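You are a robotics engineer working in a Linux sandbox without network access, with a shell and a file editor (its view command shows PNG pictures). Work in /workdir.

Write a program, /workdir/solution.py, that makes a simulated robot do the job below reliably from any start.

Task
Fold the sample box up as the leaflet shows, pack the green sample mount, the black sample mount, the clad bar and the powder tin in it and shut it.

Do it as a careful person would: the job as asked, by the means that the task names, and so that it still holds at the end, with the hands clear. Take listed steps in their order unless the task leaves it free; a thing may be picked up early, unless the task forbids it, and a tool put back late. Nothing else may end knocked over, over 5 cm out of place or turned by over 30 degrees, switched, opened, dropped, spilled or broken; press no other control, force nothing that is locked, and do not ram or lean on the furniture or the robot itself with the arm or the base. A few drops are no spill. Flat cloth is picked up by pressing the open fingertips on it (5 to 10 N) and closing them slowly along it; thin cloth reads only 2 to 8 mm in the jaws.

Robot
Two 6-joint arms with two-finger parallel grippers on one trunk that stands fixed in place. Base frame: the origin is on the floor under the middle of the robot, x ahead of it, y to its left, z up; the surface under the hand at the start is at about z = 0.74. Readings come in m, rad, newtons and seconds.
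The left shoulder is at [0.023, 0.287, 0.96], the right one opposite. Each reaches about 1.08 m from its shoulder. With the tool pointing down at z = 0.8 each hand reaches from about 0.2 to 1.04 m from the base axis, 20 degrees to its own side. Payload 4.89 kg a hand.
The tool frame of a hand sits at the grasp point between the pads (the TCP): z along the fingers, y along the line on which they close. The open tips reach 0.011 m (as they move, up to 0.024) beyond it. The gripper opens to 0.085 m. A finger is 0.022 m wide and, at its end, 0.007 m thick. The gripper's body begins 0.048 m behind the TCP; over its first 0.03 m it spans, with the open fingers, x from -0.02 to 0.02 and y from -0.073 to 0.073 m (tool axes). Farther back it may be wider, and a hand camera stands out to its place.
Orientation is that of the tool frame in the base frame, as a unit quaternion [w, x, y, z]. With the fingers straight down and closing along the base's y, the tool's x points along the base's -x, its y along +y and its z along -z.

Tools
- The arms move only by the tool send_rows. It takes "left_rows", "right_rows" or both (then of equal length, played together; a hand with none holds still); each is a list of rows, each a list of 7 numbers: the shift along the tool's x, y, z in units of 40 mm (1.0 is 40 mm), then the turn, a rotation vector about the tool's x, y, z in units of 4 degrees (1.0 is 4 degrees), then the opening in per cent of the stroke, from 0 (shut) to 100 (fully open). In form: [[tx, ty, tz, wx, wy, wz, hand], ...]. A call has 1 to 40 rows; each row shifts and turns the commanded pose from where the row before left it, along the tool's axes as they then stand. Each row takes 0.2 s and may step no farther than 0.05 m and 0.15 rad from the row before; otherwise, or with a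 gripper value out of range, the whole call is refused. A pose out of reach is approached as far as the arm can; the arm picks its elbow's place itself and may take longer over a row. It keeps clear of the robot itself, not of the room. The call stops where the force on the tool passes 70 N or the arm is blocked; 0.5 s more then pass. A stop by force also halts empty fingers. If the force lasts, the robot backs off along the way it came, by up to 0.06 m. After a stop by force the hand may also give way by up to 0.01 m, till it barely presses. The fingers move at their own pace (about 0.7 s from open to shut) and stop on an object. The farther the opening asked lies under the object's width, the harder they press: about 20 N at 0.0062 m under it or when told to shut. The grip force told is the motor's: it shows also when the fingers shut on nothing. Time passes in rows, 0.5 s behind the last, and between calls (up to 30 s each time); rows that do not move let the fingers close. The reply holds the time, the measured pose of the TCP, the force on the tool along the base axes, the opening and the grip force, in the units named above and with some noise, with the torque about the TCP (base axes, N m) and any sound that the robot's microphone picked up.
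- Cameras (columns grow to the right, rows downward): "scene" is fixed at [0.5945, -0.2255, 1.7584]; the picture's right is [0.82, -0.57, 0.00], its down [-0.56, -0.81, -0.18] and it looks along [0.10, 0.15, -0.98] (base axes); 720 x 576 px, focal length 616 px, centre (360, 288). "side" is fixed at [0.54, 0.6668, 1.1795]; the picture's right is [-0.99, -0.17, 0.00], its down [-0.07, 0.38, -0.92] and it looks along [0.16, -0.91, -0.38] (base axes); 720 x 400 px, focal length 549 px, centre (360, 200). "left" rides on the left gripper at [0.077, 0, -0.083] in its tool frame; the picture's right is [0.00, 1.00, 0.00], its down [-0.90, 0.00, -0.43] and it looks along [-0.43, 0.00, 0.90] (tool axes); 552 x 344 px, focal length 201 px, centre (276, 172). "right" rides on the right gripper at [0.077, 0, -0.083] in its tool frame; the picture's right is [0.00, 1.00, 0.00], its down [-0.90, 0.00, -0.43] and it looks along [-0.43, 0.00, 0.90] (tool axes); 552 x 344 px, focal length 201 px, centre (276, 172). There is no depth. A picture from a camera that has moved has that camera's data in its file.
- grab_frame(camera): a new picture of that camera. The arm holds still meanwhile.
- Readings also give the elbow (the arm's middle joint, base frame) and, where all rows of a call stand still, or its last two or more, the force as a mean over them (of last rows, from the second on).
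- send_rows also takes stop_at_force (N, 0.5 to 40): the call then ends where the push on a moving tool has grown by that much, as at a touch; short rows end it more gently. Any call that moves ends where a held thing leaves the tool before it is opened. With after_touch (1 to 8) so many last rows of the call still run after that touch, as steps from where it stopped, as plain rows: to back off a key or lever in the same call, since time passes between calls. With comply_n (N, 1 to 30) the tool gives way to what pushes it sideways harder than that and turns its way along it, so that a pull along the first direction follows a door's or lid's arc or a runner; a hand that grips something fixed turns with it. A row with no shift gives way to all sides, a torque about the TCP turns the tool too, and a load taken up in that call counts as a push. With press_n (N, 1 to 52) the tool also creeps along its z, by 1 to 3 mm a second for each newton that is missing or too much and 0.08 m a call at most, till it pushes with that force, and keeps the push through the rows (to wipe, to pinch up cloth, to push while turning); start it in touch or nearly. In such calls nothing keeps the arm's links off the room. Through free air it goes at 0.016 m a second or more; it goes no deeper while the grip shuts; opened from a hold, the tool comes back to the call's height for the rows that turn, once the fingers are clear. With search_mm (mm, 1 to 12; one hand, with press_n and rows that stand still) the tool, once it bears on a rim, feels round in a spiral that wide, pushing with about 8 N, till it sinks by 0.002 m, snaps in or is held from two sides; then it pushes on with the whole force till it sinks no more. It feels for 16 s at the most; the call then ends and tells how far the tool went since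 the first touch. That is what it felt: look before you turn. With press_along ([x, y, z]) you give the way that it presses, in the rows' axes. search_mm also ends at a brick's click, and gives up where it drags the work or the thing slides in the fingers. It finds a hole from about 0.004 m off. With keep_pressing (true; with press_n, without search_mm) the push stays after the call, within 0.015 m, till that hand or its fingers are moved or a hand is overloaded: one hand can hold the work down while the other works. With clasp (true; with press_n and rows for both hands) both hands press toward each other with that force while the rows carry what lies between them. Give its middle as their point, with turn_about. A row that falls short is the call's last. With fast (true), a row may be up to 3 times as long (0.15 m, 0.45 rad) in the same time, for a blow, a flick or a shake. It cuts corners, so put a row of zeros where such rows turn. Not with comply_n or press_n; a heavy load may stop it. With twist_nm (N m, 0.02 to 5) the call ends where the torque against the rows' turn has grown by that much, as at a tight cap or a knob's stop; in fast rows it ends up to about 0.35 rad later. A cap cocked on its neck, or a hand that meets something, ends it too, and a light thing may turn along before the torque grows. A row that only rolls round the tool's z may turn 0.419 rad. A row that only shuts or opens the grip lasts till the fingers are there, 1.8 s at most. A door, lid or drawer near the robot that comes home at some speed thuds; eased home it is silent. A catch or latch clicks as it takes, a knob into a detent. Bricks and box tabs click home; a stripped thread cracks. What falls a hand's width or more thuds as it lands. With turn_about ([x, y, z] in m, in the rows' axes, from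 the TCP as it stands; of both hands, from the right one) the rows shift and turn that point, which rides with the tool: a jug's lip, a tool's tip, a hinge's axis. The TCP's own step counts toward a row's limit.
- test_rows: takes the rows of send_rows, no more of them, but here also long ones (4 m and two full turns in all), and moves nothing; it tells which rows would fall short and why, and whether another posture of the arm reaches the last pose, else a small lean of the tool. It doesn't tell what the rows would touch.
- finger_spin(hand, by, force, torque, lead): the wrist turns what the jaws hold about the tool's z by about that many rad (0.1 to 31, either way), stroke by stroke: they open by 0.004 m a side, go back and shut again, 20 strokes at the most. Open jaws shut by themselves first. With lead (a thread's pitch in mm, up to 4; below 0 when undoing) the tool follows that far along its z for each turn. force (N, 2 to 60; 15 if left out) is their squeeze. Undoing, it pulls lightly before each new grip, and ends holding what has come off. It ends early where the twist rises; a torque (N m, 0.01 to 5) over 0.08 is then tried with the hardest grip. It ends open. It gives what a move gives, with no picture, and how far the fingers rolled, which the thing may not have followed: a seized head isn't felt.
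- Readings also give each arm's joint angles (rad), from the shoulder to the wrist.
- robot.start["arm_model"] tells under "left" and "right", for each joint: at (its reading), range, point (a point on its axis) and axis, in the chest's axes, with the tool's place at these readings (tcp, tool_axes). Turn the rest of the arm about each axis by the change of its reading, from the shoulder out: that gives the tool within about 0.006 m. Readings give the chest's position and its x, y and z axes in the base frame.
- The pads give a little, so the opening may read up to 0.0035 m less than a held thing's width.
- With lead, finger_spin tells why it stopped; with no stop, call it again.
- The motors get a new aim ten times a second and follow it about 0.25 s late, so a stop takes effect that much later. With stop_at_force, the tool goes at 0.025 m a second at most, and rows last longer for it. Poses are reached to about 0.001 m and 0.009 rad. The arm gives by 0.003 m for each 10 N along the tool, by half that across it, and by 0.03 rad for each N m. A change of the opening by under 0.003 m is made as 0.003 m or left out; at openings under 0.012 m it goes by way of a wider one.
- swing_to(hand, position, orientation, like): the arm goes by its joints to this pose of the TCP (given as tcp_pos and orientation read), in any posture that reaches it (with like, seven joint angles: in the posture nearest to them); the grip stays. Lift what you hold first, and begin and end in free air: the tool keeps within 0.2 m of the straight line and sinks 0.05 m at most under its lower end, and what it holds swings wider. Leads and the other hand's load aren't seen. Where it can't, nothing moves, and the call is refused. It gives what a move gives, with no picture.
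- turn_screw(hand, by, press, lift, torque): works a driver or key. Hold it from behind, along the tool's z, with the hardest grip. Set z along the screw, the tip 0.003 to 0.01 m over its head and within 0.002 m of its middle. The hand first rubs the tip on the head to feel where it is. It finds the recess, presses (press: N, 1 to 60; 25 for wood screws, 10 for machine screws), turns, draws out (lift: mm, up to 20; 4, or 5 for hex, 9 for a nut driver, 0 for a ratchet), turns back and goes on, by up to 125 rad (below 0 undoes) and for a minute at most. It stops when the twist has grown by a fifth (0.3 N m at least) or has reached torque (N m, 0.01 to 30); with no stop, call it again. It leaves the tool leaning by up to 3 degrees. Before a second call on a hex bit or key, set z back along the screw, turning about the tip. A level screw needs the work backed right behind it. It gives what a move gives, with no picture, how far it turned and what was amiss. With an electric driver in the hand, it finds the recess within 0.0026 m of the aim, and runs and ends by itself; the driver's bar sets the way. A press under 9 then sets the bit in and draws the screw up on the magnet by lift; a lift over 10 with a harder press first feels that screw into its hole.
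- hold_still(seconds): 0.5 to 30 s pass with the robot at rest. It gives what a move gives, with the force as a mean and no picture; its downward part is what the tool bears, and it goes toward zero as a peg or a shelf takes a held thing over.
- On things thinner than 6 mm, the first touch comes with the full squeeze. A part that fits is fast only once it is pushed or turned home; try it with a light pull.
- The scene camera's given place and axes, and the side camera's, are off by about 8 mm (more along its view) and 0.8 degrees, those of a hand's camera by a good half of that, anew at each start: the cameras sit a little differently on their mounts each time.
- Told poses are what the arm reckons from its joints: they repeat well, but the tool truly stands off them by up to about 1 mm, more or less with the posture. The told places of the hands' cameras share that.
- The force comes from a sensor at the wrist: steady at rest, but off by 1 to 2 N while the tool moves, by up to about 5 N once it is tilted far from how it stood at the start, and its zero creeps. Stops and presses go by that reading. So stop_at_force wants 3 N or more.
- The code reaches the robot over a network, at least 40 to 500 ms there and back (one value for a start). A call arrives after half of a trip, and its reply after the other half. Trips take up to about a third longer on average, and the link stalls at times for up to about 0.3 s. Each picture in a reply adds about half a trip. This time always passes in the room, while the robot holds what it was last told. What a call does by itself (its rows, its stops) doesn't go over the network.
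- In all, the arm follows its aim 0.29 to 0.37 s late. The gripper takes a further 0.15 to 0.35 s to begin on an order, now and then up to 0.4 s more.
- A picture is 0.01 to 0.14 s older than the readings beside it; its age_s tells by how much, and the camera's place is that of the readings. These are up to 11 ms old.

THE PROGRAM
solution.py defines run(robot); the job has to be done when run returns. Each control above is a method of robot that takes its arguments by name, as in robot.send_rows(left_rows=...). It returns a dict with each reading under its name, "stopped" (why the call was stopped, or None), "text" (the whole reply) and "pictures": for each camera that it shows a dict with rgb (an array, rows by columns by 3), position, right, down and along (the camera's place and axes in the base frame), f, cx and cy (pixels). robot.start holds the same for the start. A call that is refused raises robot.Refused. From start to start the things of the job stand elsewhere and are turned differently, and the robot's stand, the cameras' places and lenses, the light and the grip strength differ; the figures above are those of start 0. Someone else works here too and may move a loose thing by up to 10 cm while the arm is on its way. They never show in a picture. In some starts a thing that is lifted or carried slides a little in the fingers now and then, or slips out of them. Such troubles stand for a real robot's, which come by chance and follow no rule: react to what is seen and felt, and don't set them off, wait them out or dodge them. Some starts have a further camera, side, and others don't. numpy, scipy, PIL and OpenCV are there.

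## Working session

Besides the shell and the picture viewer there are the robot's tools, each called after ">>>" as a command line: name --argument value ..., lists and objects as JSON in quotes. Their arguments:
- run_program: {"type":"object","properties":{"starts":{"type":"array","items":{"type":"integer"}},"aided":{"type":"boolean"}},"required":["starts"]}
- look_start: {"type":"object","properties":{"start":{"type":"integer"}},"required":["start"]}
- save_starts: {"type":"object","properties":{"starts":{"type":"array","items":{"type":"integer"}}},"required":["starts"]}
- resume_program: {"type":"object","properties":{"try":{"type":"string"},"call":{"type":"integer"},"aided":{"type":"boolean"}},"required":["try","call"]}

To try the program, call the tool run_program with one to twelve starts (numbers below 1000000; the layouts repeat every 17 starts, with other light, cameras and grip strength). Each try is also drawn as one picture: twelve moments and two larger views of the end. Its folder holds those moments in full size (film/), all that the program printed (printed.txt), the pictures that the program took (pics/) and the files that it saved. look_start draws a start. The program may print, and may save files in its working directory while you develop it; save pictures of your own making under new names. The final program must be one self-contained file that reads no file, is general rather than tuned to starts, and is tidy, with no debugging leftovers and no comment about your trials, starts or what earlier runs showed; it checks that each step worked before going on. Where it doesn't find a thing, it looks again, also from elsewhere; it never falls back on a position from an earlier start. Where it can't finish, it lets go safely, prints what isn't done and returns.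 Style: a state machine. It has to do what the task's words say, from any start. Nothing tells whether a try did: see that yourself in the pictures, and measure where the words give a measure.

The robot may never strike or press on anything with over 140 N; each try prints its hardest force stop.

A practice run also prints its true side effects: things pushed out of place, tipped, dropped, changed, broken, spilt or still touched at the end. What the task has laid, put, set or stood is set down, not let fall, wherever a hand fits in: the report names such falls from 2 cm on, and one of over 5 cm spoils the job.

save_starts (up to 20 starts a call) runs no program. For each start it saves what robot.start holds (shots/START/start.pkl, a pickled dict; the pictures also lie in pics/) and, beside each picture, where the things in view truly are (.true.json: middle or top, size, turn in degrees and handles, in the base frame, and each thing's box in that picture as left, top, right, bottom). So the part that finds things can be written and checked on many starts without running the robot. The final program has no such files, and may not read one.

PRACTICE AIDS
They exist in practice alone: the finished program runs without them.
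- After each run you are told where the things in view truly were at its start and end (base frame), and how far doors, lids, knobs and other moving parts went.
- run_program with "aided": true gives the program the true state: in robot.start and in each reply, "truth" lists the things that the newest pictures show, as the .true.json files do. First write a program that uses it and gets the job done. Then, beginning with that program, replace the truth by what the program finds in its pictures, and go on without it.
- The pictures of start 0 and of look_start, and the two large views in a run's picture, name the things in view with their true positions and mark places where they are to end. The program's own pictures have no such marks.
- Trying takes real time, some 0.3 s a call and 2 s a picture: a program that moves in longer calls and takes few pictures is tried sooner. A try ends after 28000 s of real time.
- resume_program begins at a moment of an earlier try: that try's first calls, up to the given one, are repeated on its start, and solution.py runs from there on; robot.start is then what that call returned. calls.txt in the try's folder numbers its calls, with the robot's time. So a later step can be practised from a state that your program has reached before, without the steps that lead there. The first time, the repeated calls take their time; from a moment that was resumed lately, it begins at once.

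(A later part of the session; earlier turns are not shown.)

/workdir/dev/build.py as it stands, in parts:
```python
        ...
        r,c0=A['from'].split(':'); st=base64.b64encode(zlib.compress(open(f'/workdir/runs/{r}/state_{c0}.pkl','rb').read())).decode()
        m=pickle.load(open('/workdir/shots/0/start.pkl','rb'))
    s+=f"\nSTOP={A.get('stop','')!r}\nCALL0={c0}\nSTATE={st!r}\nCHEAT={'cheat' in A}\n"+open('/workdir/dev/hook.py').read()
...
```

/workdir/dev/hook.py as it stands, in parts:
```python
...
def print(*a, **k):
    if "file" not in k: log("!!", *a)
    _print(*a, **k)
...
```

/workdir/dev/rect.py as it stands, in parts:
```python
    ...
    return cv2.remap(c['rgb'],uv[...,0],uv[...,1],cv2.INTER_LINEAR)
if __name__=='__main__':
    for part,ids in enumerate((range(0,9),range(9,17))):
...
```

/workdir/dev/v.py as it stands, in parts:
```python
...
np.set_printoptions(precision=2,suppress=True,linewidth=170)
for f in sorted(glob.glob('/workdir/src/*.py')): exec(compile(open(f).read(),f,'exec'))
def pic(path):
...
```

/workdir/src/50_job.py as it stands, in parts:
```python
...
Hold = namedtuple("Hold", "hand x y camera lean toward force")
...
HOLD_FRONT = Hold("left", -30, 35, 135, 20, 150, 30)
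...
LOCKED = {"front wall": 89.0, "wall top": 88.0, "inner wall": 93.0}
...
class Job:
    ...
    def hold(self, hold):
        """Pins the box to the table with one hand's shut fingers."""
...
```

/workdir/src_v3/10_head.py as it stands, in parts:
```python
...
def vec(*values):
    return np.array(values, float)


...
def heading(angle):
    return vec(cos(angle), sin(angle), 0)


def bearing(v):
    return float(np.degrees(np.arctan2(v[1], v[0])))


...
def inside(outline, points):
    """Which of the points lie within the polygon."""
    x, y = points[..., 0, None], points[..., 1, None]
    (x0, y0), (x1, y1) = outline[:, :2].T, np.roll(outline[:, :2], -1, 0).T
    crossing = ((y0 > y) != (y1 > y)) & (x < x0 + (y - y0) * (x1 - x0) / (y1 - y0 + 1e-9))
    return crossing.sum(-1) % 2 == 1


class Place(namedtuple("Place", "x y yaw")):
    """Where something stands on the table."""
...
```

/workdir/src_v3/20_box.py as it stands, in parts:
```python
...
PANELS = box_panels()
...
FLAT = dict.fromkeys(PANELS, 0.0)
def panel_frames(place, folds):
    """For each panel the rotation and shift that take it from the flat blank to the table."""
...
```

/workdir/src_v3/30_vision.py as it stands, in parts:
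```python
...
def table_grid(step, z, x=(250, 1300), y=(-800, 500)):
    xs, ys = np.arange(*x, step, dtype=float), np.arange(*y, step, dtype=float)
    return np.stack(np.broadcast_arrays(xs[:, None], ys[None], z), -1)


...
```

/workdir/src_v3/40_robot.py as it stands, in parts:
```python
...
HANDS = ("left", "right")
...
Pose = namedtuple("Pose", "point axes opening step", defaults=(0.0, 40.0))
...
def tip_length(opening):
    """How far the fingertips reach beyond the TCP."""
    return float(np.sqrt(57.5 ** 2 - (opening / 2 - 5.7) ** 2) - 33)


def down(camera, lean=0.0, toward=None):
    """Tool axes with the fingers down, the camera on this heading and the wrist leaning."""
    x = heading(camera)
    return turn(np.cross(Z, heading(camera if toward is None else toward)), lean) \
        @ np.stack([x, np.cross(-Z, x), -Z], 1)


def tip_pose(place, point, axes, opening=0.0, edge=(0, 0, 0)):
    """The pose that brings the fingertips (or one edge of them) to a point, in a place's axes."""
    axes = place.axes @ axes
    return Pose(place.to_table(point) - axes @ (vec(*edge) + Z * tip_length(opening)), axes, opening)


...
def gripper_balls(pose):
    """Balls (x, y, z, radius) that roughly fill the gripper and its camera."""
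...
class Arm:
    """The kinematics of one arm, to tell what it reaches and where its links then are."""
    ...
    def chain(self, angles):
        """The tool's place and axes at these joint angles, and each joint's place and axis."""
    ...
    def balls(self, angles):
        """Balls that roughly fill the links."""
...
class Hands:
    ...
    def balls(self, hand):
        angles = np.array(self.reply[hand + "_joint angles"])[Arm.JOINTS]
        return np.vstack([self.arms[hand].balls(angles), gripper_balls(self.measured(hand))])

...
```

View /workdir/pics/leaf.png

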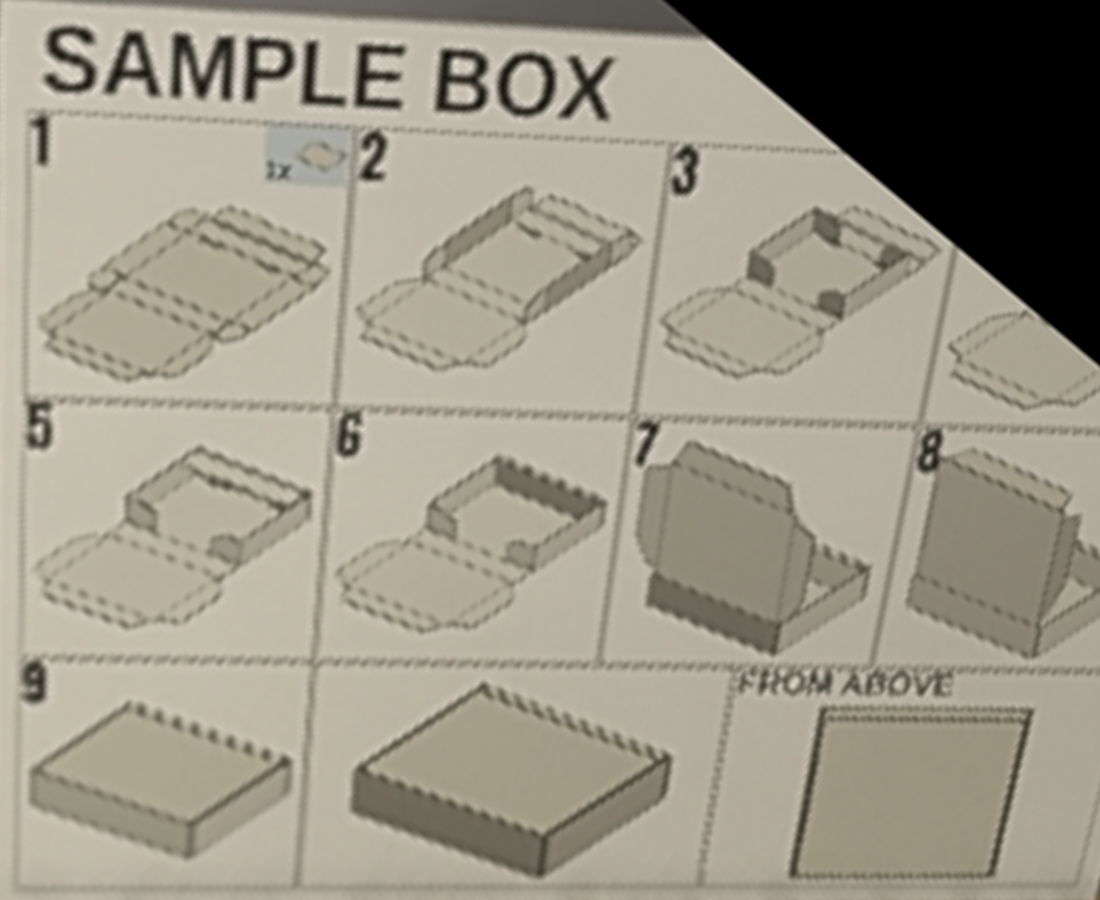

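```bash
cd /workdir && cat dev/lg.sh; awk "/next \('crease', 'right wing'/,/next \('pack'/" runs/045_start25/log.txt | cut -c1-210 | head -90
```

```text
#!/bin/bash
# lg.sh run startpattern endpattern
awk -v a="$2" -v b="$3" 'f&&/^== /&&$0~b{print; exit} /^== /&&$0~a{f=1} f{print}' runs/$1/log.txt | sed 's/stopped in row//; s/([a-z]* hand): the held thing left the tool.*comma[n ]*/LOSS /; s/([a-z]* hand): the force on the tool changed by as much/TOUCH/; s/^\(== .\{80\}\).*/\1/' | cut -c1-170
== after #197 next ('crease', 'right wing') box [ 522.2 -149.1    5.7] cpu 41 true rfe:90 iw:88 wt:92 fw:89 rs:89 lfe:90 rbe:90 ls:89 lbe:90
#198 430s  |l [48. 204.  84.7] e[-1.3 4.8 -5.3] F[0 0 0] o0.0 |r [11.1 -199.  89.5] e[1.  0.1 -0.5] F[1 0 0] o0.0 
#199 431s  |l [49.9 198.8 90.3] e[0.3 -0.2 0.3] F[0 0 0] o0.0 
#200 435s  |l [149.2 39.4 59.3] e[-0.7 -0.7 -0.7] F[2 1 0] o0.0 
   look#203 match 0.75 doubt 0.12 moved [-2.4  2.2] -0.3 miss [-0.2  0.1] -0.6
#204 437s  |l [149.1 39.5 59.8] e[-0.8 -0.6 -0.2] F[2 1 0] o0.0 
#205 440s s |l [150.  39.2  8.2] e[0. -0.9 -0.8] F[2 1 0] o0.0 
#206 442s pkp |l [150.  39.3  3.5] e[-0.3 -0.8 -5.5] F[-10  9 47] o0.0 
#207 444s pkp |l [149.9 39.3  3.8] e[-0.3 0.2 19.1] F[0 -1 48] o0.0 
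#208 449s  |l F[ 0 -1 48] |r [196. -134.9  59.8] e[1.  0.5 -0.2] F[1 0 -1] o0.0 
   look#211 match 0.78 doubt 0.15 moved [ 0.4 -1.1] 0.3 miss [ 0.1 -1. ] -0.3
#212 452s  |l F[-1 -1 48] |r [194.6 -135.3  40.9] e[-0.3 -0.1 0.9] F[0 0 0] o0.0 
#213 454s s |l F[ 0 -1 48] |r [194.7 -134.9  5.7] e[-0.2 0.4 -0.3] F[1 0 0] o0.0 
#214 456s s |l F[ 0 -1 48] |r [194.4 -134.5  0.1] e[-0.6 0.7 4.1] F[0 -1 1] o0.0 stopped in row 4 (right hand): the force on the tool changed by as muc 
#215 457s  |l F[ 0 -1 48] |r [195.7 -136.1  4.2] e[0.7 -0.8 0.1] F[0 0 -1] o0.0 
#216 458s  |l F[ 0 -1 48] |r [194.9 -134.6  1. ] e[-0.1 0.7 -0.2] F[0 0 -1] o0.0 
#217 460s s |l F[ 0 -1 48] |r [194.8 -128.9  0.9] e[-0.2 -5.7 -0.3] F[0 -2 0] o0.0 stopped in row 4 (right hand): the force on the tool changed by as muc 
#218 464s  |l F[ 0 -1 48] |r [195.1 -132.4  0.6] e[0.1 -0.4 0.2] F[0 0 -1] o0.0 rw:9
#219 469s  |l F[ 0  0 48] |r [195. -101.9  27.2] e[-0. -2.8 1.3] F[0 -5 1] o0.0 rw:85
#220 472s  |l F[ 0  0 48] |r [195.2 -89.1 25.5] e[0.2 -1.6 1.8] F[0 -4 4] o0.0 rw:113
#221 479s wait |l [150.3 40.2  3.2] e[-1.5 2. 17.8] F[0 0 48] o0.0 |r [195.2 -88.8 25.4] e[0.2 -1.3 1.7] F[0 -3 3] o0.0 
#222 482s  |l F[ 0  0 48] |r [195.3 -128.7  60.4] e[0.2 0.3 0.3] F[1 -1 -1] o0.0 rw:66
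#223 484s  |l F[ 0  0 48] |r [194.4 -119.  70.3] e[-0.6 0.  0.2] F[1 -1 0] o0.0 
   look#226 match 0.73 doubt 0.15 moved [0.3 0.2] 0.0 miss [ 0.4 -0.8] -0.3 rw 66/66
== after #226 next ('crease', 'flap') box [ 520.4 -147.8    5.7] cpu 44 true rfe:90 iw:88 wt:92 fw:89 rs:89 lfe:90 rbe:90 ls:89 lbe:90 lw:1 rw:66
#227 490s  |l F[ 0  0 48] |r [306.8 -40.1 59.5] e[-0.4 -0. -0.5] F[1 -1 -1] o0.0 
   look#230 match 0.78 doubt 0.16 moved [-0.1 -0. ] 0.1 miss [ 0.3 -0.9] -0.2
#231 492s  |l F[ 0  0 48] |r [307.8 -39.5 40.4] e[0.4 0.3 0.4] F[0 -1 0] o0.0 
#232 495s s |l F[ 0  0 48] |r [308.6 -38.9  6.2] e[1.1 0.9 0.2] F[1 -1 0] o0.0 
#233 496s s |l F[ 0  0 48] |r [308.6 -39.5  0.1] e[1.2 0.3 4.1] F[1 -1 1] o0.0 stopped in row 4 (right hand): the force on the tool changed by as muc 
#234 497s  |l F[ 0  0 48] |r [307. -40.3  4.1] e[-0.3 -0.2 -0. ] F[0 0 -1] o0.0 
#235 498s  |l F[ 0  0 48] |r [307.2 -39.7  1.8] e[-0.1 0.2 0.6] F[1 -1 -1] o0.0 
#236 500s s |l F[ 0  0 48] |r [300.8 -39.9  1.9] e[5.5 0. 0.7] F[2 -1 0] o0.0 stopped in row 4 (right hand): the force on the tool changed by as muc 
#237 505s  |l F[-1 -1 48] |r [304.4 -39.9  0.5] e[0.5 0.3 0.1] F[0 0 -1] o0.0 lf:10
#238 510s  |l F[-2 -1 48] |r [272.1 -39.8 26.6] e[1.7 0.3 0.2] F[5 1 0] o0.0 lf:85
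#239 513s  |l F[-1 -1 48] |r [237.5 -40.4 13.9] e[1.3 -0.2 2. ] F[-1 -1 4] o0.0 lf:159
#240 517s wait |l [149.6 39.6  3.2] e[-2.  1.7 17.8] F[-1 -1 48] o0.0 |r [237.3 -40.4 13.3] e[1. -0.3 1.4] F[1 0 2] o0.0 
#241 518s  |l F[-1  0 48] |r [237.3 -40.4 13.3] e[1. -0.3 0.7] F[1 0 2] o0.0 
#242 523s wait |l [149.7 39.6  3.2] e[-1.9 1.7 17.8] F[-1 0 48] o0.0 |r [237.3 -40.4 13.2] e[1. -0.3 0.6] F[1 0 2] o0.0 
#243 525s  |l F[-1  0 48] |r [243.9 -40.2 64.9] e[0.7 -0.1 -0.2] F[1 -1 -1] o0.0 lf:96
#244 526s  |l F[-1 -1 48] |r [291. -40.1 69.4] e[0.1 0. -0.7] F[0 0 -1] o0.0 
   look#247 match 0.70 doubt 0.17 moved [-1.4  1.6] -0.8 miss [-0.1 -0.2] 0.0 fl 95/None
== after #247 next ('crease', 'left wing') box [ 518.9 -146.2    5. ] cpu 45 true rfe:90 iw:88 wt:92 fw:89 rs:89 lfe:90 rbe:90 ls:89 lbe:90 lw:1 rw:66 lf:96
#248 534s  |l [43.9 202.4 84.7] e[-3.  3. -5.3] F[0 0 0] o0.0 |r [12.5 -197.9  89.5] e[0.1 1.1 -0.5] F[1 0 -1] o0.0 
#249 535s  |l [47.2 199.7 90.6] e[-0.3 0.4 0.6] F[0 1 -1] o0.0 
#250 539s  |r [150.4 -33.7 59.9] e[0.5 1.2 -0.1] F[1 0 1] o0.0 
   look#253 match 0.70 doubt 0.09 moved [-1.3  1. ] 0.2 miss [-0.3 -1.2] 0.2
#254 541s  |r [150.2 -33.7 60.2] e[0.3 1.2 0.2] F[1 0 0] o0.0 
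#255 544s s |r [150.2 -33.6  9.5] e[0.3 1.3 0.5] F[1 -1 0] o0.0 
#256 546s pkp |r [150.1 -33.6  4.1] e[0.2 1.5 -4.9] F[-13  0 48] o0.0 
#257 549s pkp |r [150.2 -33.6  4.1] e[2.3 -2.1 18.7] F[0 3 49] o0.0 
#258 553s  |l [194.6 135.9 59.1] e[-0.3 0.5 -0.9] F[0 1 0] o0.0 |r F[-1  2 49] 
   look#261 match 0.66 doubt 0.17 moved [ 0.1 -0.3] 0.1 miss [-0.2 -0.5] 0.3
#262 556s  |l [195.4 135.3 40.3] e[0.4 0.1 0.3] F[0 0 0] o0.0 |r F[-1  2 49] 
#263 558s s |l [195.6 135.2  6.3] e[0.6 0. 0.3] F[0 1 0] o0.0 |r F[-1  2 49] 
#264 560s s |l [196. 135.4 -0.7] e[1.1 0.2 3.3] F[0 0 1] o0.0 |r F[ 0  3 49] stopped in row 4 (left hand): the force on the tool changed by as much 
#265 561s  |l [195.1 135.5  3.6] e[-0.1 0.1 0.3] F[0 1 0] o0.0 |r F[ 0  2 48] 
#266 562s  |l [194.6 135.3  0.9] e[-0.4 -0.1 0.5] F[1 1 0] o0.0 |r F[ 0  2 49] 
#267 564s s |l [194.5 129.  0.2] e[-0.4 5.6 -0.2] F[0 1 0] o0.0 |r F[ 0  2 49] stopped in row 4 (left hand): the force on the tool changed by as much 
#268 568s  |l [194.7 131.9 -0.3] e[-0.3 -0.  0.1] F[0 0 0] o0.0 |r F[ 0  1 48] lw:8
#269 574s  |l [195.6 100.5 26.3] e[0.6 1.4 1.2] F[0 6 0] o0.0 |r F[ 0  0 48] lw:86
#270 576s  |l [195.6 88.1 25. ] e[0.6 0.7 2.1] F[0 5 3] o0.0 |r F[ 1  0 48] lw:112
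#271 584s wait |l [195.6 87.9 24.9] e[0.6 0.5 2. ] F[0 4 3] o0.0 |r [150.5 -34.2  4. ] e[0.2 -2. 18.8] F[0 0 48] o0.0 
#272 586s  |l [195.1 128.8 59.2] e[0.1 -0.2 -0.1] F[0 0 -1] o0.0 |r F[ 0  0 48] lw:66
#273 588s  |l [195.1 118.8 69.6] e[0.1 -0.1 0.3] F[0 1 0] o0.0 |r F[ 0  0 48] 
   look#276 match 0.68 doubt 0.17 moved [0.8 0.4] -0.3 miss [ 0.6 -1.2] -0.1 lw 67/66
== after #276 next ('raise_back',) box [ 518.6 -145.2    4.9] cpu 48 true rfe:90 iw:88 wt:91 fw:89 rs:89 lfe:90 rbe:90 ls:89 lbe:90 lw:66 rw:66 lf:95
#277 596s  |l [47.4 199.  89.5] e[0.2 -0.1 -0.5] F[1 0 0] o0.0 |r [ 9.7 -200.8  88.8] e[-2.6 -1.6 -1.2] F[1 0 -1] o0.0 
#278 597s  |r [12.2 -199.3  89.7] e[-0.6 -0.1 -0.3] F[0 0 0] o0.0 
#279 599s  |l [-30.7 35.7 60.3] e[-0.7 0.7 0.3] F[3 1 0] o0.0 
   look#282 match 0.81 doubt 0.09 moved [-3.3  0.7] -0.4 miss [-0.7  0.6] -0.5
#283 602s  |l [-30.1 35.3 60.1] e[-0.1 0.4 0.1] F[3 1 0] o0.0 
#284 605s s |l [-29.9 35.1  8.8] e[0.1 0.2 -0.2] F[2 1 1] o0.0 
#285 607s pkp |l [-29.7 34.9  5.2] e[0.3 0. -3.8] F[-2 7 31] o0.0 
#286 609s pkp |l [-29.7 35.  5.4] e[-1.6 -0.1 12.2] F[0 -2 30] o0.0 
#287 612s  |l F[ 3 -2 29] |r [174.6 -93.7 83.3] e[-0.9 0.3 0.5] F[0 -1 -1] o37.9 
   look#290 match 0.61 doubt 0.12 moved [ 0.5 -0.6] 0.2 miss [-0.2 -0.1] 0.7
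#291 616s  |l F[ 3 -1 30] |r [176. -87.9 13.6] e[0.6 0.1 0.4] F[2 -2 -1] o2.9 rw:90
#292 617s  |l F[ 3 -1 30] |r [176. -87.9 13.6] e[0.6 0.1 0.4] F[2 -2 -1] o2.9 
#293 623s  |l F[-1 -1 30] |r [61.4 -89.4 100.6] e[2.8 -1.3 2.5] F[9 -3 2] o2.9 l:-2
#294 631s wait |l [-31.2 36.2  5.4] e[-2.7 1.3 11.2] F[-2 0 30] o0.0 |r [60.8 -89.5 100.7] e[2.2 -1.4 2.6] F[7 -3 2] o2.9 
#295 634s  |l F[ 0  0 30] |r [129.1 -88.9 84.3] e[-0.5 -0.8 -0.1] F[-1 -2 0] o3.2 l:4
#296 636s  |l F[ 0  1 30] |r [129.8 -94.  84.4] e[0.  0. -0.2] F[1 0 0] o37.9 l:1 rw:66
#297 638s  |l F[ 1  1 30] |r [84. -93.7 122.3] e[-0.2 0.3 -0.5] F[0 0 -1] o37.9 
#298 641s  |l [45.4 200.9 197.4] e[-0.8 1.3 -2. ] F[0 1 0] o0.0 |r [14.3 -199.7 198.8] e[0.6 -0.3 -0.6] F[0 0 -1] o0.0 
   look#301 match 0.78 doubt 0.11 moved [-1.2  0.7] -1.0 miss [-0.4 -0.4] -0.3 bw 45/0
== after #301 next ('pack', 'green sample mount') box [ 514.6 -144.4    3.7] cpu 50 true rfe:90 iw:88 wt:91 fw:89 rs:89 lfe:90 rbe:90 ls:89 lbe:90 lw:66 rw:66 lf:95
```

```bash
cd /workdir && awk "/next \('shut'/,0" runs/045_start25/log.txt | cut -c1-230 | head -50; sed -n '/def roll_front/,/def swing_inner/p' src/50_job.py | tail -22
```

```text
== after #365 next ('shut',) box [ 514.4 -144.5    3.6] cpu 61 true rfe:90 iw:88 wt:91 fw:89 rs:89 lfe:90 bw:45 rbe:90 ls:89 lbe:90 lw:66 rw:66 lf:95
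#366 795s  |l [-149.  555.3 235.5] e[0.3 0.2 -0.3] F[0 1 0] o0.0 |r [-218.1 -200.8 236.2] e[-0.3 1.4 0.4] F[1 0 0] o0.0 
   look#367 match 0.80 doubt 0.20 moved [-0. -0.] 0.0 miss [-0.6 -0.5] -0.3 bw 45/45
   items#367 scene green [ 488.3 -112.1    3.7] miss 1.5 powde [ 494.  -178.4    3.7] miss 0.4 clad  [ 548.5 -176.4   93.7] miss 0.7 black [ 542.2 -108.7    3.7] miss 1.2
#368 800s  |l [42.9 199.7 190.8] e[0.2 0.1 0.6] F[0 1 -1] o0.0 |r [16.9 -199.8 190.1] e[-0.3 -0.1 -0.1] F[0 -1 -1] o0.0 
   look#371 match 0.80 doubt 0.11 moved [-0.1  0.4] -0.0 miss [-0.7 -0.2] -0.4 bw 45/45
#372 806s  |l [-80.8 45.4 49.3] e[0.5 0.4 1. ] F[2 1 0] o0.0 |r [249.9 -90.6 159.8] e[-0.1 -0.5 -0.1] F[0 -1 1] o43.7 
#373 808s pkp |l [-80.7 45.5 38.8] e[0.4 0.6 -9.5] F[1 4 12] o0.0 
#374 809s  |l F[ 0  4 13] |r [224.3 -73.6 79.7] e[-0.6 -0.5 0.2] F[0 -1 1] o43.7 
#375 817s  |l F[ 0  3 12] |r [-5.2 -84. 112.3] e[-0.6 -0.1 1.2] F[2 -1 0] o43.7 l:43
#376 823s wait |l [-80.8 45.3 38.8] e[-0.8 0.6 4.5] F[1 3 12] o0.0 |r [-5.4 -84. 112.3] e[-0.8 -0.1 1.2] F[2 -1 0] o43.7 
#377 824s  |l [-91.  55.8 59.3] e[-0.7 1.1 0. ] F[3 1 -1] o0.0 
#378 828s  |l [-17.7 112.5 105.3] e[-0.2 -0.5 0.2] F[-2 0 0] o0.0 
#379 830s  |l [-17.2 94.2 105.8] e[0.2 1.2 0.7] F[-2 5 0] o0.0 |r [-5. -65.2 112.2] e[-0.3 -1.  1. ] F[0 -6 2] o44.4 lw:105 rw:97
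#380 832s  |l [-25.3 93.4 92.7] e[0.3 0.3 1.3] F[-1 4 2] o0.0 |r [-17.4 -65. 102.6] e[0.1 -0.9 0.6] F[2 -5 -2] o44.4 l:49
#381 833s  |l [-31.  93.8 80.9] e[-0.5 0.8 0.3] F[-1 4 1] o0.0 |r [-23.8 -64.5 92.4] e[-0.3 -0.4 0.5] F[0 -5 1] o44.4 l:56 rw:100
#382 835s  |l [-35.  94.  67.8] e[-0.1 1.  0.4] F[-1 4 1] o0.0 |r [-29.3 -64.3 80.4] e[-0.3 -0.1 1.1] F[2 -4 0] o44.9 l:62
#383 836s  |l [-37.9 94.5 53.5] e[-0.5 1.3 -0. ] F[-1 4 1] o0.0 |r [-33.4 -64.4 66.8] e[-0.4 -0.2 0.7] F[0 -3 3] o44.4 l:70
#384 838s  |l [-37.3 120.5 54. ] e[0.1 0.4 0.4] F[0 0 0] o0.0 |r [-30. -66.9 77.4] e[-0.4 0.1 0.9] F[0 -1 0] o43.7 lw:86 rw:86
#385 842s  |l [-91.  45.4 47.3] e[-0.7 0.3 0. ] F[2 1 0] o0.0 |r [-30.3 -44.9 76.6] e[-0.7 0.1 0. ] F[1 0 0] o0.0 
#386 844s  |l [-75.1 45.8 47.5] e[-0.8 0.8 0.3] F[1 0 0] o0.0 lf:101
#387 846s  |r [-33.6 -45.2 62.7] e[-0. -0.1 1.2] F[2 0 3] o0.0 l:78 lf:110
#388 848s  |l [-100.6  45.3  52.5] e[-0.3 0.3 0.2] F[2 1 0] o0.0 lf:96
#389 850s s |r [-42.6 -44.6 37.4] e[-0.6 0.4 1.2] F[2 0 2] o0.0 l:92
#390 858s wait |l [-100.7  45.2  52.4] e[-0.4 0.3 0.1] F[3 1 -1] o0.0 |r [-42.7 -44.6 36.6] e[-0.6 0.4 0.4] F[1 0 1] o0.0 
#391 860s  |r [-43.1 -44.5 47.7] e[-0.9 0.5 -0.5] F[0 0 -1] o0.0 
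#392 862s  |l [42.7 200.  90.5] e[-0.  0.4 0.5] F[0 1 -1] o0.0 |r [16. -199.5  90.2] e[-1.4 0.2 0.2] F[1 0 -1] o0.0 
   look#395 match 0.71 doubt 0.07 moved [-3.3  0.9] -1.5 miss [ 0.  -0.3] 0.1 bw 90/45 l 92/92 fl 56/None lw 72/87 rw 85/87
== after #395 next None box [ 511.  -143.3    2.1] cpu 69 true rfe:90 iw:88 wt:91 fw:89 rs:89 lfe:90 bw:45 rbe:90 ls:89 lbe:90 l:92 lw:87 rw:87 lf:95
#396 870s  |l [40.3 200.1 90.4] e[-0.2 0. -0.3] F[0 0 -1] o0.0 
#397 871s  |r [24.5 -199.8  90.1] e[0.2 0. -0.5] F[1 0 -1] o0.0 
#398 875s  |l [-161.6 549.3 234.5] e[-0.5 -0.2 -1.3] F[1 0 0] o0.0 |r [-206.9 -207.7 236.9] e[2.1 1.4 1.1] F[0 0 -1] o0.0 
#399 876s  |r [-208.9 -209.4 235.4] e[-0.2 -0.1 -0.4] F[0 0 0] o0.0 
!! The box is folded, packed and shut.
        self.hover("right", at(-166, 70, 40))
        flat = self.folds["front wall"] < 8
        self.expect(ROLLED)
        hands.move("right", at(-166, 30, 20))
        hands.lower(right=at(-166, -6, 5))
        if flat:
            hinge -= X * self.feel_edge("right", BACK_EDGE, -X, hinge - 83 * X)
        lift = [at(-76.5 - 79 * cos(a), 79 * sin(a) - max(6, 1 + a / 10), 3.5) for a in range(0, 101, 10)]
        roll = [at(x, z, 5) for x, z in ((-52, 65), (-42, 59), (-34, 53), (-30, 46), (-28, 40), (-28, 34),
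                                         (-28, 28), (-30, 22), (-32, 17), (-32, 11))]
        hands.move("right", *lift, *roll)
        hands.wait(5)
        hands.move("right", at(-24, 45, 10), at(-50, 70, 10), at(-100, 90, 10))
        self.hover("right", at(-100, 100, 40))

    def straddle(self, outer, inner, step=4.0):
        """The right hand across the front wall, its two fingertips at these x and z."""
        outer, inner = vec(*outer), vec(*inner)
        x, z = (outer + inner) / 2
        return self.at((x, 0, z), down(-90, bearing(inner - outer), 180), np.linalg.norm(inner - outer), step=step)

    def swing_inner_wall(self):
```

```bash
cd /workdir && cp -r src src_v4 && cat > dev/t15.py <<'E'
import sys,pickle,json,glob,numpy as np
exec(''.join(open(f).read() for f in sorted(glob.glob('/workdir/src/*.py'))))
np.set_printoptions(precision=1,suppress=True,linewidth=200)
st0=pickle.load(open('/workdir/shots/0/start.pkl','rb')); arms={h:Arm(st0,h) for h in HANDS}
BASE={**FLAT,**LOCKED,**{n:90. for n in PANELS if 'side' in n or 'ear' in n}}
def surface(box,folds,skip=()):
    out={}
    for n,(a,s) in panel_frames(box,folds).items():
        o=PANELS[n].outline; g=table_grid(4,1.5,(o[:,0].min(),o[:,0].max()+1),(o[:,1].min(),o[:,1].max()+1)).reshape(-1,3)
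        if n not in skip: out[n]=np.vstack([g[inside(o,g)],o])@a.T+s
    return out
def on_panel(box,folds,name,point,come,sense,opening=0,off=0):
    axes,shift=panel_frames(box,folds)[name]; z=-heading(come); y=sense*Z
    tool=axes@np.stack([np.cross(y,z),y,z],1)
    return Pose(shift+axes@(vec(*point,1.5)-z*off)-tool[:,2]*tip_length(opening),tool,opening)
def solve(h,p,prev):
    A=arms[h]; angles=A.zero if prev is None else prev
    for _ in range(60):
        point,axes,points,ways=A.chain(angles)
        miss=np.r_[p.point-point,300*Rotation.from_matrix(p.axes@axes.T).as_rotvec()]
        if np.abs(miss).max()<0.5: return angles
        sl=np.vstack([np.cross(ways,point-points).T,300*ways.T]); ch=sl.T@np.linalg.solve(sl@sl.T+10*np.eye(6),miss)
        angles=np.clip(angles+ch/max(1,np.abs(ch).max()/0.3),A.limits[:,0]+0.1,A.limits[:,1]-0.1)
def check(box,hand,hold,name,point,come,sense,seq):
    hp=tip_pose(box,(hold.x,hold.y,3),down(hold.camera,hold.lean,hold.toward)); ob=np.vstack([arms[hold.hand].balls(arms[hold.hand].solve(hp)),gripper_balls(hp)]); a=None
    for f,o,off in seq:
        folds={**BASE,**f}; p=on_panel(box,folds,name,point,come,sense,o,off); a=solve(hand,p,a)
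        if a is None: print('  ',f,'UNREACHABLE'); continue
        A=arms[hand].balls(a); G=gripper_balls(p); B=np.vstack([A,G]); S=surface(box,folds,[name])
        d={n:(np.linalg.norm(B[:,None,:3]-P,axis=2).min(1)-B[:,3]).min() for n,P in S.items()}; n=min(d,key=d.get)
        oh=min((np.linalg.norm(ob[:,None,:3]-P,axis=2).min(1)-ob[:,3]).min() for k,P in surface(box,folds,['floor']).items())
        print('  ',list(f.values()),'j',a.round(2).tolist(),'armz %.0f gz %.0f'%((A[:,2]-A[:,3]).min(),(G[:,2]-G[:,3]).min()),'y %.0f..%.0f'%((B[:,1]-B[:,3]).min(),(B[:,1]+B[:,3]).max()),'xmax %.0f'%(B[:,0]+B[:,3]).max(),'other %.0f'%(np.linalg.norm(B[:,None,:3]-ob[:,:3],axis=2)-B[:,3,None]-ob[:,3]).min(),n,'%.0f'%d[n],'holdcard %.0f'%oh,'cam %.0f'%bearing(p.axes[:,0]))
HR=Hold("right",-30,-35,-135,20,-150,30)
if __name__=='__main__':
  print(arms['right'].limits.round(1).tolist())
  for box in (Place(515,-150,5),Place(612,-185,5)):
    print(box,'raise'); F=lambda b,l,**k:{'back wall':b,'lid':l,**{n.replace('_',' '):v for n,v in k.items()}}
    check(box,'right',HOLD_FRONT,'right wing',(160,-101),-65,1,[(F(b,l,right_wing=50),0,0) for b,l in ((0,0),(30,0),(60,0),(93,0),(93,35),(50,20))])
    print('rw'); check(box,'right',HOLD_FRONT,'right wing',(222,-105),-20,1,[(F(50,20,right_wing=w),o,off) for w,o,off in ((33,40,50),(33,0,0),(80,0,0),(125,0,0))])
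    print('lw'); check(box,'left',HR,'left wing',(222,105),20,-1,[(F(50,20,left_wing=w),o,off) for w,o,off in ((0,40,50),(0,0,0),(60,0,0),(125,0,0))])
    for sn in (1,-1):
      print('flap',sn); check(box,'right',HOLD_FRONT,'flap',(272,-15),-15,sn,[(F(b,l,flap=w,right_wing=66),o,off) for b,l,w,o,off in ((50,20,0,40,40),(50,20,0,0,0),(45,10,60,0,0),(40,0,120,0,0))])
E
python3 dev/t15.py
```

```text
[[-3.0, 3.0], [-1.7, 2.0], [0.0, 2.9], [-1.2, 4.8], [-3.0, 3.0], [-3.1, 3.1]]
Place(x=515, y=-150, yaw=5) raise
   [0, 0, 50] j [-0.12, 0.91, 1.26, 1.52, 1.07, -0.54] armz 105 gz 6 y -550..-224 xmax 862 other 177 lid 10 holdcard -2 cam -158
   [30, 0, 50] j [-0.16, 0.6, 1.77, 2.17, 0.98, -0.65] armz 162 gz 48 y -553..-226 xmax 728 other 203 lid 10 holdcard -2 cam -159
   [60, 0, 50] j [-0.24, 0.48, 2.21, 2.94, 0.83, -0.73] armz 162 gz 73 y -557..-228 xmax 649 other 151 lid 10 holdcard -2 cam -155
   [93, 0, 50] j [-0.37, 0.84, 2.47, 4.1, 0.58, -0.74] armz 53 gz 33 y -586..-233 xmax 591 other 109 lid 10 holdcard -2 cam -130
   {'back wall': 93, 'lid': 35, 'right wing': 50} UNREACHABLE
   [50, 20, 50] j [-0.27, 0.55, 2.3, 3.26, 0.76, -0.74] armz 152 gz 68 y -558..-229 xmax 639 other 141 lid 10 holdcard -2 cam -151
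rw
   [50, 20, 33] j [-0.06, 0.44, 1.54, 1.78, 1.31, -1.12] armz 162 gz 174 y -504..-224 xmax 752 other 212 lid 36 holdcard -2 cam -122
   [50, 20, 33] j [-0.04, 0.47, 1.61, 1.89, 1.3, -1.1] armz 162 gz 132 y -493..-224 xmax 744 other 199 lid 8 holdcard -2 cam -122
   [50, 20, 80] j [0.07, 0.4, 1.73, 2.12, 1.51, -0.18] armz 162 gz 137 y -459..-172 xmax 689 other 166 lid 9 holdcard -2 cam -166
   [50, 20, 125] j [0.2, 0.47, 1.61, 2.0, 1.76, 0.7] armz 162 gz 135 y -432..-115 xmax 699 other 117 flap -3 holdcard -2 cam 152
lw
   [50, 20, 0] j [0.29, 0.69, 1.19, 1.68, 1.12, -1.18] armz 162 gz 165 y -26..395 xmax 784 other 232 lid 36 holdcard -2 cam 102
   [50, 20, 0] j [0.31, 0.72, 1.26, 1.8, 1.11, -1.15] armz 162 gz 127 y -43..385 xmax 770 other 213 lid 12 holdcard -2 cam 102
   [50, 20, 60] j [0.44, 0.62, 1.4, 2.07, 1.4, 0.04] armz 162 gz 135 y -88..367 xmax 680 other 181 lid 10 holdcard -2 cam 157
   [50, 20, 125] j [0.56, 0.81, 1.02, 1.66, 1.69, 1.24] armz 162 gz 135 y -160..362 xmax 696 other 117 flap -3 holdcard -2 cam -142
flap 1
   [50, 20, 0, 66] j [0.09, 0.64, 1.12, 1.41, 1.31, -1.57] armz 162 gz 204 y -448..-149 xmax 829 other 207 lid 55 holdcard -2 cam -90
   [50, 20, 0, 66] j [0.1, 0.63, 1.22, 1.51, 1.3, -1.56] armz 162 gz 175 y -445..-140 xmax 815 other 195 lid 12 holdcard -2 cam -90
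   [45, 10, 60, 66] j [0.11, 0.41, 1.89, 2.74, 1.32, -1.55] armz 162 gz 155 y -453..-139 xmax 722 other 110 lid 12 holdcard -2 cam -79
   [40, 0, 120, 66] j [0.11, 0.85, 2.06, 4.14, 1.33, -1.56] armz 47 gz 90 y -435..-138 xmax 723 other 42 front wall 6 holdcard -2 cam -71
flap -1
   [50, 20, 0, 66] j [0.09, 0.64, 1.12, 1.41, 1.31, 1.57] armz 162 gz 204 y -448..-88 xmax 829 other 207 lid 55 holdcard -2 cam 90
   [50, 20, 0, 66] j [0.1, 0.63, 1.22, 1.51, 1.3, 1.59] armz 162 gz 175 y -445..-79 xmax 815 other 195 lid 12 holdcard -2 cam 90
   [45, 10, 60, 66] j [0.11, 0.41, 1.89, 2.74, 1.32, 1.59] armz 162 gz 155 y -453..-85 xmax 722 other 110 lid 12 holdcard -2 cam 101
   [40, 0, 120, 66] j [0.11, 0.85, 2.06, 4.14, 1.33, 1.58] armz 47 gz 90 y -435..-89 xmax 723 other 42 front wall 6 holdcard -2 cam 109
Place(x=612, y=-185, yaw=5) raise
   [0, 0, 50] j [-0.15, 1.15, 0.77, 1.25, 1.08, -0.57] armz 105 gz 6 y -582..-225 xmax 959 other 154 lid 10 holdcard -2 cam -158
   [30, 0, 50] j [-0.19, 0.77, 1.44, 1.99, 0.98, -0.68] armz 162 gz 48 y -585..-226 xmax 826 other 203 lid 10 holdcard -2 cam -159
   [60, 0, 50] j [-0.26, 0.61, 1.93, 2.77, 0.82, -0.76] armz 162 gz 73 y -589..-228 xmax 746 other 151 lid 10 holdcard -2 cam -155
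   [93, 0, 50] j [-0.36, 0.83, 2.2, 3.83, 0.58, -0.73] armz 53 gz 33 y -596..-233 xmax 688 other 109 lid 10 holdcard -2 cam -130
   {'back wall': 93, 'lid': 35, 'right wing': 50} UNREACHABLE
   [50, 20, 50] j [-0.28, 0.65, 2.02, 3.07, 0.76, -0.76] armz 154 gz 68 y -590..-229 xmax 736 other 141 lid 10 holdcard -2 cam -151
rw
   [50, 20, 33] j [-0.1, 0.65, 1.19, 1.64, 1.31, -1.16] armz 162 gz 174 y -535..-225 xmax 849 other 212 lid 36 holdcard -2 cam -122
   [50, 20, 33] j [-0.09, 0.67, 1.28, 1.75, 1.31, -1.14] armz 162 gz 132 y -523..-224 xmax 841 other 199 lid 8 holdcard -2 cam -122
   [50, 20, 80] j [0.01, 0.58, 1.45, 2.01, 1.51, -0.24] armz 162 gz 137 y -469..-207 xmax 786 other 163 lid 9 holdcard -2 cam -166
   [50, 20, 125] j [0.13, 0.65, 1.33, 1.91, 1.77, 0.62] armz 162 gz 135 y -439..-150 xmax 796 other 117 flap -3 holdcard -2 cam 152
lw
   [50, 20, 0] j [0.29, 1.0, 0.63, 1.44, 1.12, -1.17] armz 162 gz 165 y -61..369 xmax 881 other 232 lid 36 holdcard -2 cam 102
   [50, 20, 0] j [0.32, 1.0, 0.74, 1.56, 1.11, -1.15] armz 162 gz 127 y -78..360 xmax 867 other 213 lid 12 holdcard -2 cam 102
   [50, 20, 60] j [0.43, 0.86, 0.97, 1.88, 1.4, 0.02] armz 162 gz 135 y -123..352 xmax 777 other 181 lid 10 holdcard -2 cam 157
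   [50, 20, 125] j [0.54, 1.19, 0.3, 1.32, 1.7, 1.21] armz 162 gz 135 y -195..360 xmax 793 other 117 flap -3 holdcard -2 cam -142
flap 1
   [50, 20, 0, 66] j [0.04, 0.91, 0.64, 1.19, 1.33, -1.62] armz 162 gz 204 y -459..-184 xmax 926 other 174 lid 55 holdcard -2 cam -90
   [50, 20, 0, 66] j [0.05, 0.87, 0.8, 1.31, 1.32, -1.61] armz 162 gz 175 y -455..-175 xmax 912 other 185 lid 12 holdcard -2 cam -90
   [45, 10, 60, 66] j [0.04, 0.56, 1.63, 2.62, 1.29, -1.62] armz 162 gz 155 y -462..-174 xmax 819 other 104 lid 12 holdcard -2 cam -79
   [40, 0, 120, 66] j [0.03, 0.92, 1.82, 3.96, 1.25, -1.59] armz 47 gz 90 y -462..-173 xmax 820 other 38 front wall 6 holdcard -2 cam -71
flap -1
   [50, 20, 0, 66] j [0.04, 0.91, 0.64, 1.19, 1.33, 1.52] armz 162 gz 204 y -459..-123 xmax 926 other 174 lid 55 holdcard -2 cam 90
   [50, 20, 0, 66] j [0.05, 0.87, 0.8, 1.31, 1.32, 1.53] armz 162 gz 175 y -455..-114 xmax 912 other 185 lid 12 holdcard -2 cam 90
   [45, 10, 60, 66] j [0.04, 0.56, 1.63, 2.62, 1.29, 1.52] armz 162 gz 155 y -462..-120 xmax 819 other 104 lid 12 holdcard -2 cam 101
   [40, 0, 120, 66] j [0.03, 0.92, 1.82, 3.96, 1.25, 1.55] armz 47 gz 90 y -462..-124 xmax 820 other 38 front wall 6 holdcard -2 cam 109
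```

```bash
cd /workdir && cat > /tmp/a.py <<'E'
__name__='x'; exec(open('/workdir/dev/t15.py').read())
F=lambda b,l,**k:{'back wall':b,'lid':l,**{n.replace('_',' '):v for n,v in k.items()}}
H=Hold("left",-35,45,135,25,140,30)
for box in (Place(515,-170,5),Place(612,-200,5)):
    print(box,'raise')
    check(box,'right',H,'right wing',(160,-101),-58,1,[(F(b,l,right_wing=68),0,0) for b,l in ((0,0),(45,0),(93,0),(50,45),(50,20))])
    print('lw by right'); check(box,'right',H,'left wing',(222,105),20,-1,[(F(b,l,left_wing=w),o,off) for b,l,w,o,off in ((50,20,0,40,50),(50,20,0,0,0),(55,20,60,0,0),(60,20,125,0,0))])
    print('lw by left'); check(box,'left',HR,'left wing',(222,105),25,-1,[(F(b,l,left_wing=w),o,off) for b,l,w,o,off in ((50,20,0,40,50),(50,20,0,0,0),(60,20,60,0,0),(65,25,125,0,0))])
    for sn in (1,):
      print('flap',sn); check(box,'right',H,'flap',(274,-15),-20,sn,[(F(b,l,flap=w,right_wing=66),o,off) for b,l,w,o,off in ((50,20,0,40,40),(50,20,0,0,0),(40,0,115,0,0),(35,-5,122,0,0))])
E
python3 /tmp/a.py
```

```text
Place(x=515, y=-170, yaw=5) raise
   [0, 0, 68] j [-0.04, 0.93, 1.15, 1.45, 1.32, -0.32] armz 125 gz 9 y -500..-211 xmax 886 other 176 lid 10 holdcard -6 cam -162
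   [45, 0, 68] j [-0.1, 0.45, 1.99, 2.56, 1.22, -0.41] armz 162 gz 67 y -513..-220 xmax 670 other 181 lid 10 holdcard -6 cam -163
   [93, 0, 68] j [-0.24, 0.79, 2.53, 4.26, 0.97, -0.42] armz 67 gz 49 y -544..-228 xmax 588 other 103 lid 10 holdcard -6 cam -151
   [50, 45, 68] j [-0.22, 0.85, 2.45, 4.28, 0.98, -0.39] armz 47 gz 35 y -541..-227 xmax 613 other 112 lid 10 holdcard -6 cam -149
   [50, 20, 68] j [-0.15, 0.47, 2.33, 3.34, 1.11, -0.43] armz 162 gz 72 y -519..-225 xmax 636 other 140 lid 10 holdcard -6 cam -160
lw by right
   [50, 20, 0] j [0.46, 0.92, 0.72, 1.19, 1.77, 1.93] armz 162 gz 165 y -354..114 xmax 784 other 137 lid 36 holdcard -6 cam 102
   [50, 20, 0] j [0.45, 0.87, 0.93, 1.35, 1.78, 1.92] armz 162 gz 127 y -353..96 xmax 770 other 151 lid 12 holdcard -6 cam 102
   [55, 20, 60] j [0.43, 0.53, 1.53, 2.04, 1.75, 0.85] armz 162 gz 139 y -382..26 xmax 650 other 92 lid 10 holdcard -6 cam 157
   [60, 20, 125] j [0.26, 0.38, 1.8, 2.34, 1.4, -0.4] armz 162 gz 141 y -430..-49 xmax 647 other 94 flap -3 holdcard -6 cam -142
lw by left
   [50, 20, 0] j [0.28, 0.68, 1.24, 1.76, 1.04, -1.17] armz 162 gz 163 y -41..397 xmax 778 other 234 lid 39 holdcard -2 cam 104
   [50, 20, 0] j [0.31, 0.72, 1.29, 1.87, 1.04, -1.13] armz 162 gz 127 y -62..385 xmax 765 other 214 lid 13 holdcard -2 cam 104
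   [60, 20, 60] j [0.52, 0.53, 1.62, 2.45, 1.51, 0.11] armz 162 gz 140 y -109..364 xmax 623 other 149 lid 11 holdcard -2 cam 157
   [65, 25, 125] j [0.74, 0.67, 1.36, 2.1, 2.0, 1.42] armz 162 gz 140 y -208..376 xmax 606 other 41 flap 2 holdcard -2 cam -140
flap 1
   [50, 20, 0, 66] j [0.03, 0.62, 1.16, 1.41, 1.24, -1.63] armz 162 gz 205 y -464..-173 xmax 829 other 221 lid 55 holdcard -6 cam -92
   [50, 20, 0, 66] j [0.04, 0.61, 1.26, 1.51, 1.24, -1.61] armz 162 gz 176 y -460..-162 xmax 815 other 214 lid 13 holdcard -6 cam -92
   [40, 0, 115, 66] j [0.02, 0.79, 2.1, 4.01, 1.16, -1.6] armz 72 gz 100 y -465..-159 xmax 722 other 83 lid 10 holdcard -6 cam -67
   [35, -5, 122, 66] j [0.02, 0.82, 2.05, 3.94, 1.16, -1.6] armz 64 gz 82 y -464..-157 xmax 739 other 83 lid 8 holdcard -6 cam -67
Place(x=612, y=-200, yaw=5) raise
   [0, 0, 68] j [-0.07, 1.21, 0.59, 1.17, 1.34, -0.35] armz 125 gz 9 y -528..-224 xmax 983 other 143 lid 10 holdcard -6 cam -162
   [45, 0, 68] j [-0.13, 0.61, 1.7, 2.42, 1.21, -0.44] armz 162 gz 67 y -539..-225 xmax 767 other 181 lid 10 holdcard -6 cam -163
   [93, 0, 68] j [-0.26, 0.77, 2.28, 3.99, 0.96, -0.43] armz 68 gz 49 y -554..-228 xmax 685 other 103 lid 10 holdcard -6 cam -151
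   [50, 45, 68] j [-0.24, 0.84, 2.2, 4.02, 0.97, -0.4] armz 47 gz 35 y -555..-228 xmax 710 other 112 lid 10 holdcard -6 cam -149
   [50, 20, 68] j [-0.18, 0.58, 2.06, 3.17, 1.1, -0.46] armz 162 gz 72 y -546..-226 xmax 733 other 140 lid 10 holdcard -6 cam -160
lw by right
   {'back wall': 50, 'lid': 20, 'left wing': 0} UNREACHABLE
   [50, 20, 0] j [0.37, 1.11, 0.47, 1.15, 1.81, 1.84] armz 162 gz 127 y -349..66 xmax 867 other 91 lid 12 holdcard -6 cam 102
   [55, 20, 60] j [0.34, 0.67, 1.29, 1.96, 1.75, 0.76] armz 162 gz 139 y -383..-4 xmax 747 other 87 lid 10 holdcard -6 cam 157
   [60, 20, 125] j [0.18, 0.53, 1.56, 2.23, 1.38, -0.49] armz 162 gz 141 y -432..-79 xmax 744 other 93 flap -3 holdcard -6 cam -142
lw by left
   [50, 20, 0] j [0.28, 0.96, 0.73, 1.54, 1.04, -1.17] armz 162 gz 163 y -71..374 xmax 874 other 234 lid 39 holdcard -2 cam 104
   [50, 20, 0] j [0.31, 0.98, 0.81, 1.65, 1.04, -1.13] armz 162 gz 127 y -92..363 xmax 861 other 214 lid 13 holdcard -2 cam 104
   [60, 20, 60] j [0.49, 0.73, 1.28, 2.3, 1.51, 0.08] armz 162 gz 140 y -139..357 xmax 720 other 149 lid 11 holdcard -2 cam 157
   [65, 25, 125] j [0.68, 0.88, 0.99, 1.96, 2.0, 1.36] armz 162 gz 140 y -238..371 xmax 703 other 42 flap 2 holdcard -2 cam -140
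flap 1
   [50, 20, 0, 66] j [-0.01, 0.88, 0.69, 1.2, 1.26, -1.67] armz 162 gz 205 y -479..-203 xmax 926 other 199 lid 55 holdcard -6 cam -92
   [50, 20, 0, 66] j [0.0, 0.85, 0.84, 1.32, 1.25, -1.66] armz 162 gz 176 y -470..-192 xmax 912 other 206 lid 13 holdcard -6 cam -92
   [40, 0, 115, 66] j [-0.04, 0.86, 1.85, 3.82, 1.11, -1.63] armz 72 gz 100 y -490..-189 xmax 819 other 79 lid 10 holdcard -6 cam -67
   [35, -5, 122, 66] j [-0.04, 0.9, 1.79, 3.74, 1.11, -1.64] armz 65 gz 82 y -488..-187 xmax 836 other 80 lid 8 holdcard -6 cam -67
```

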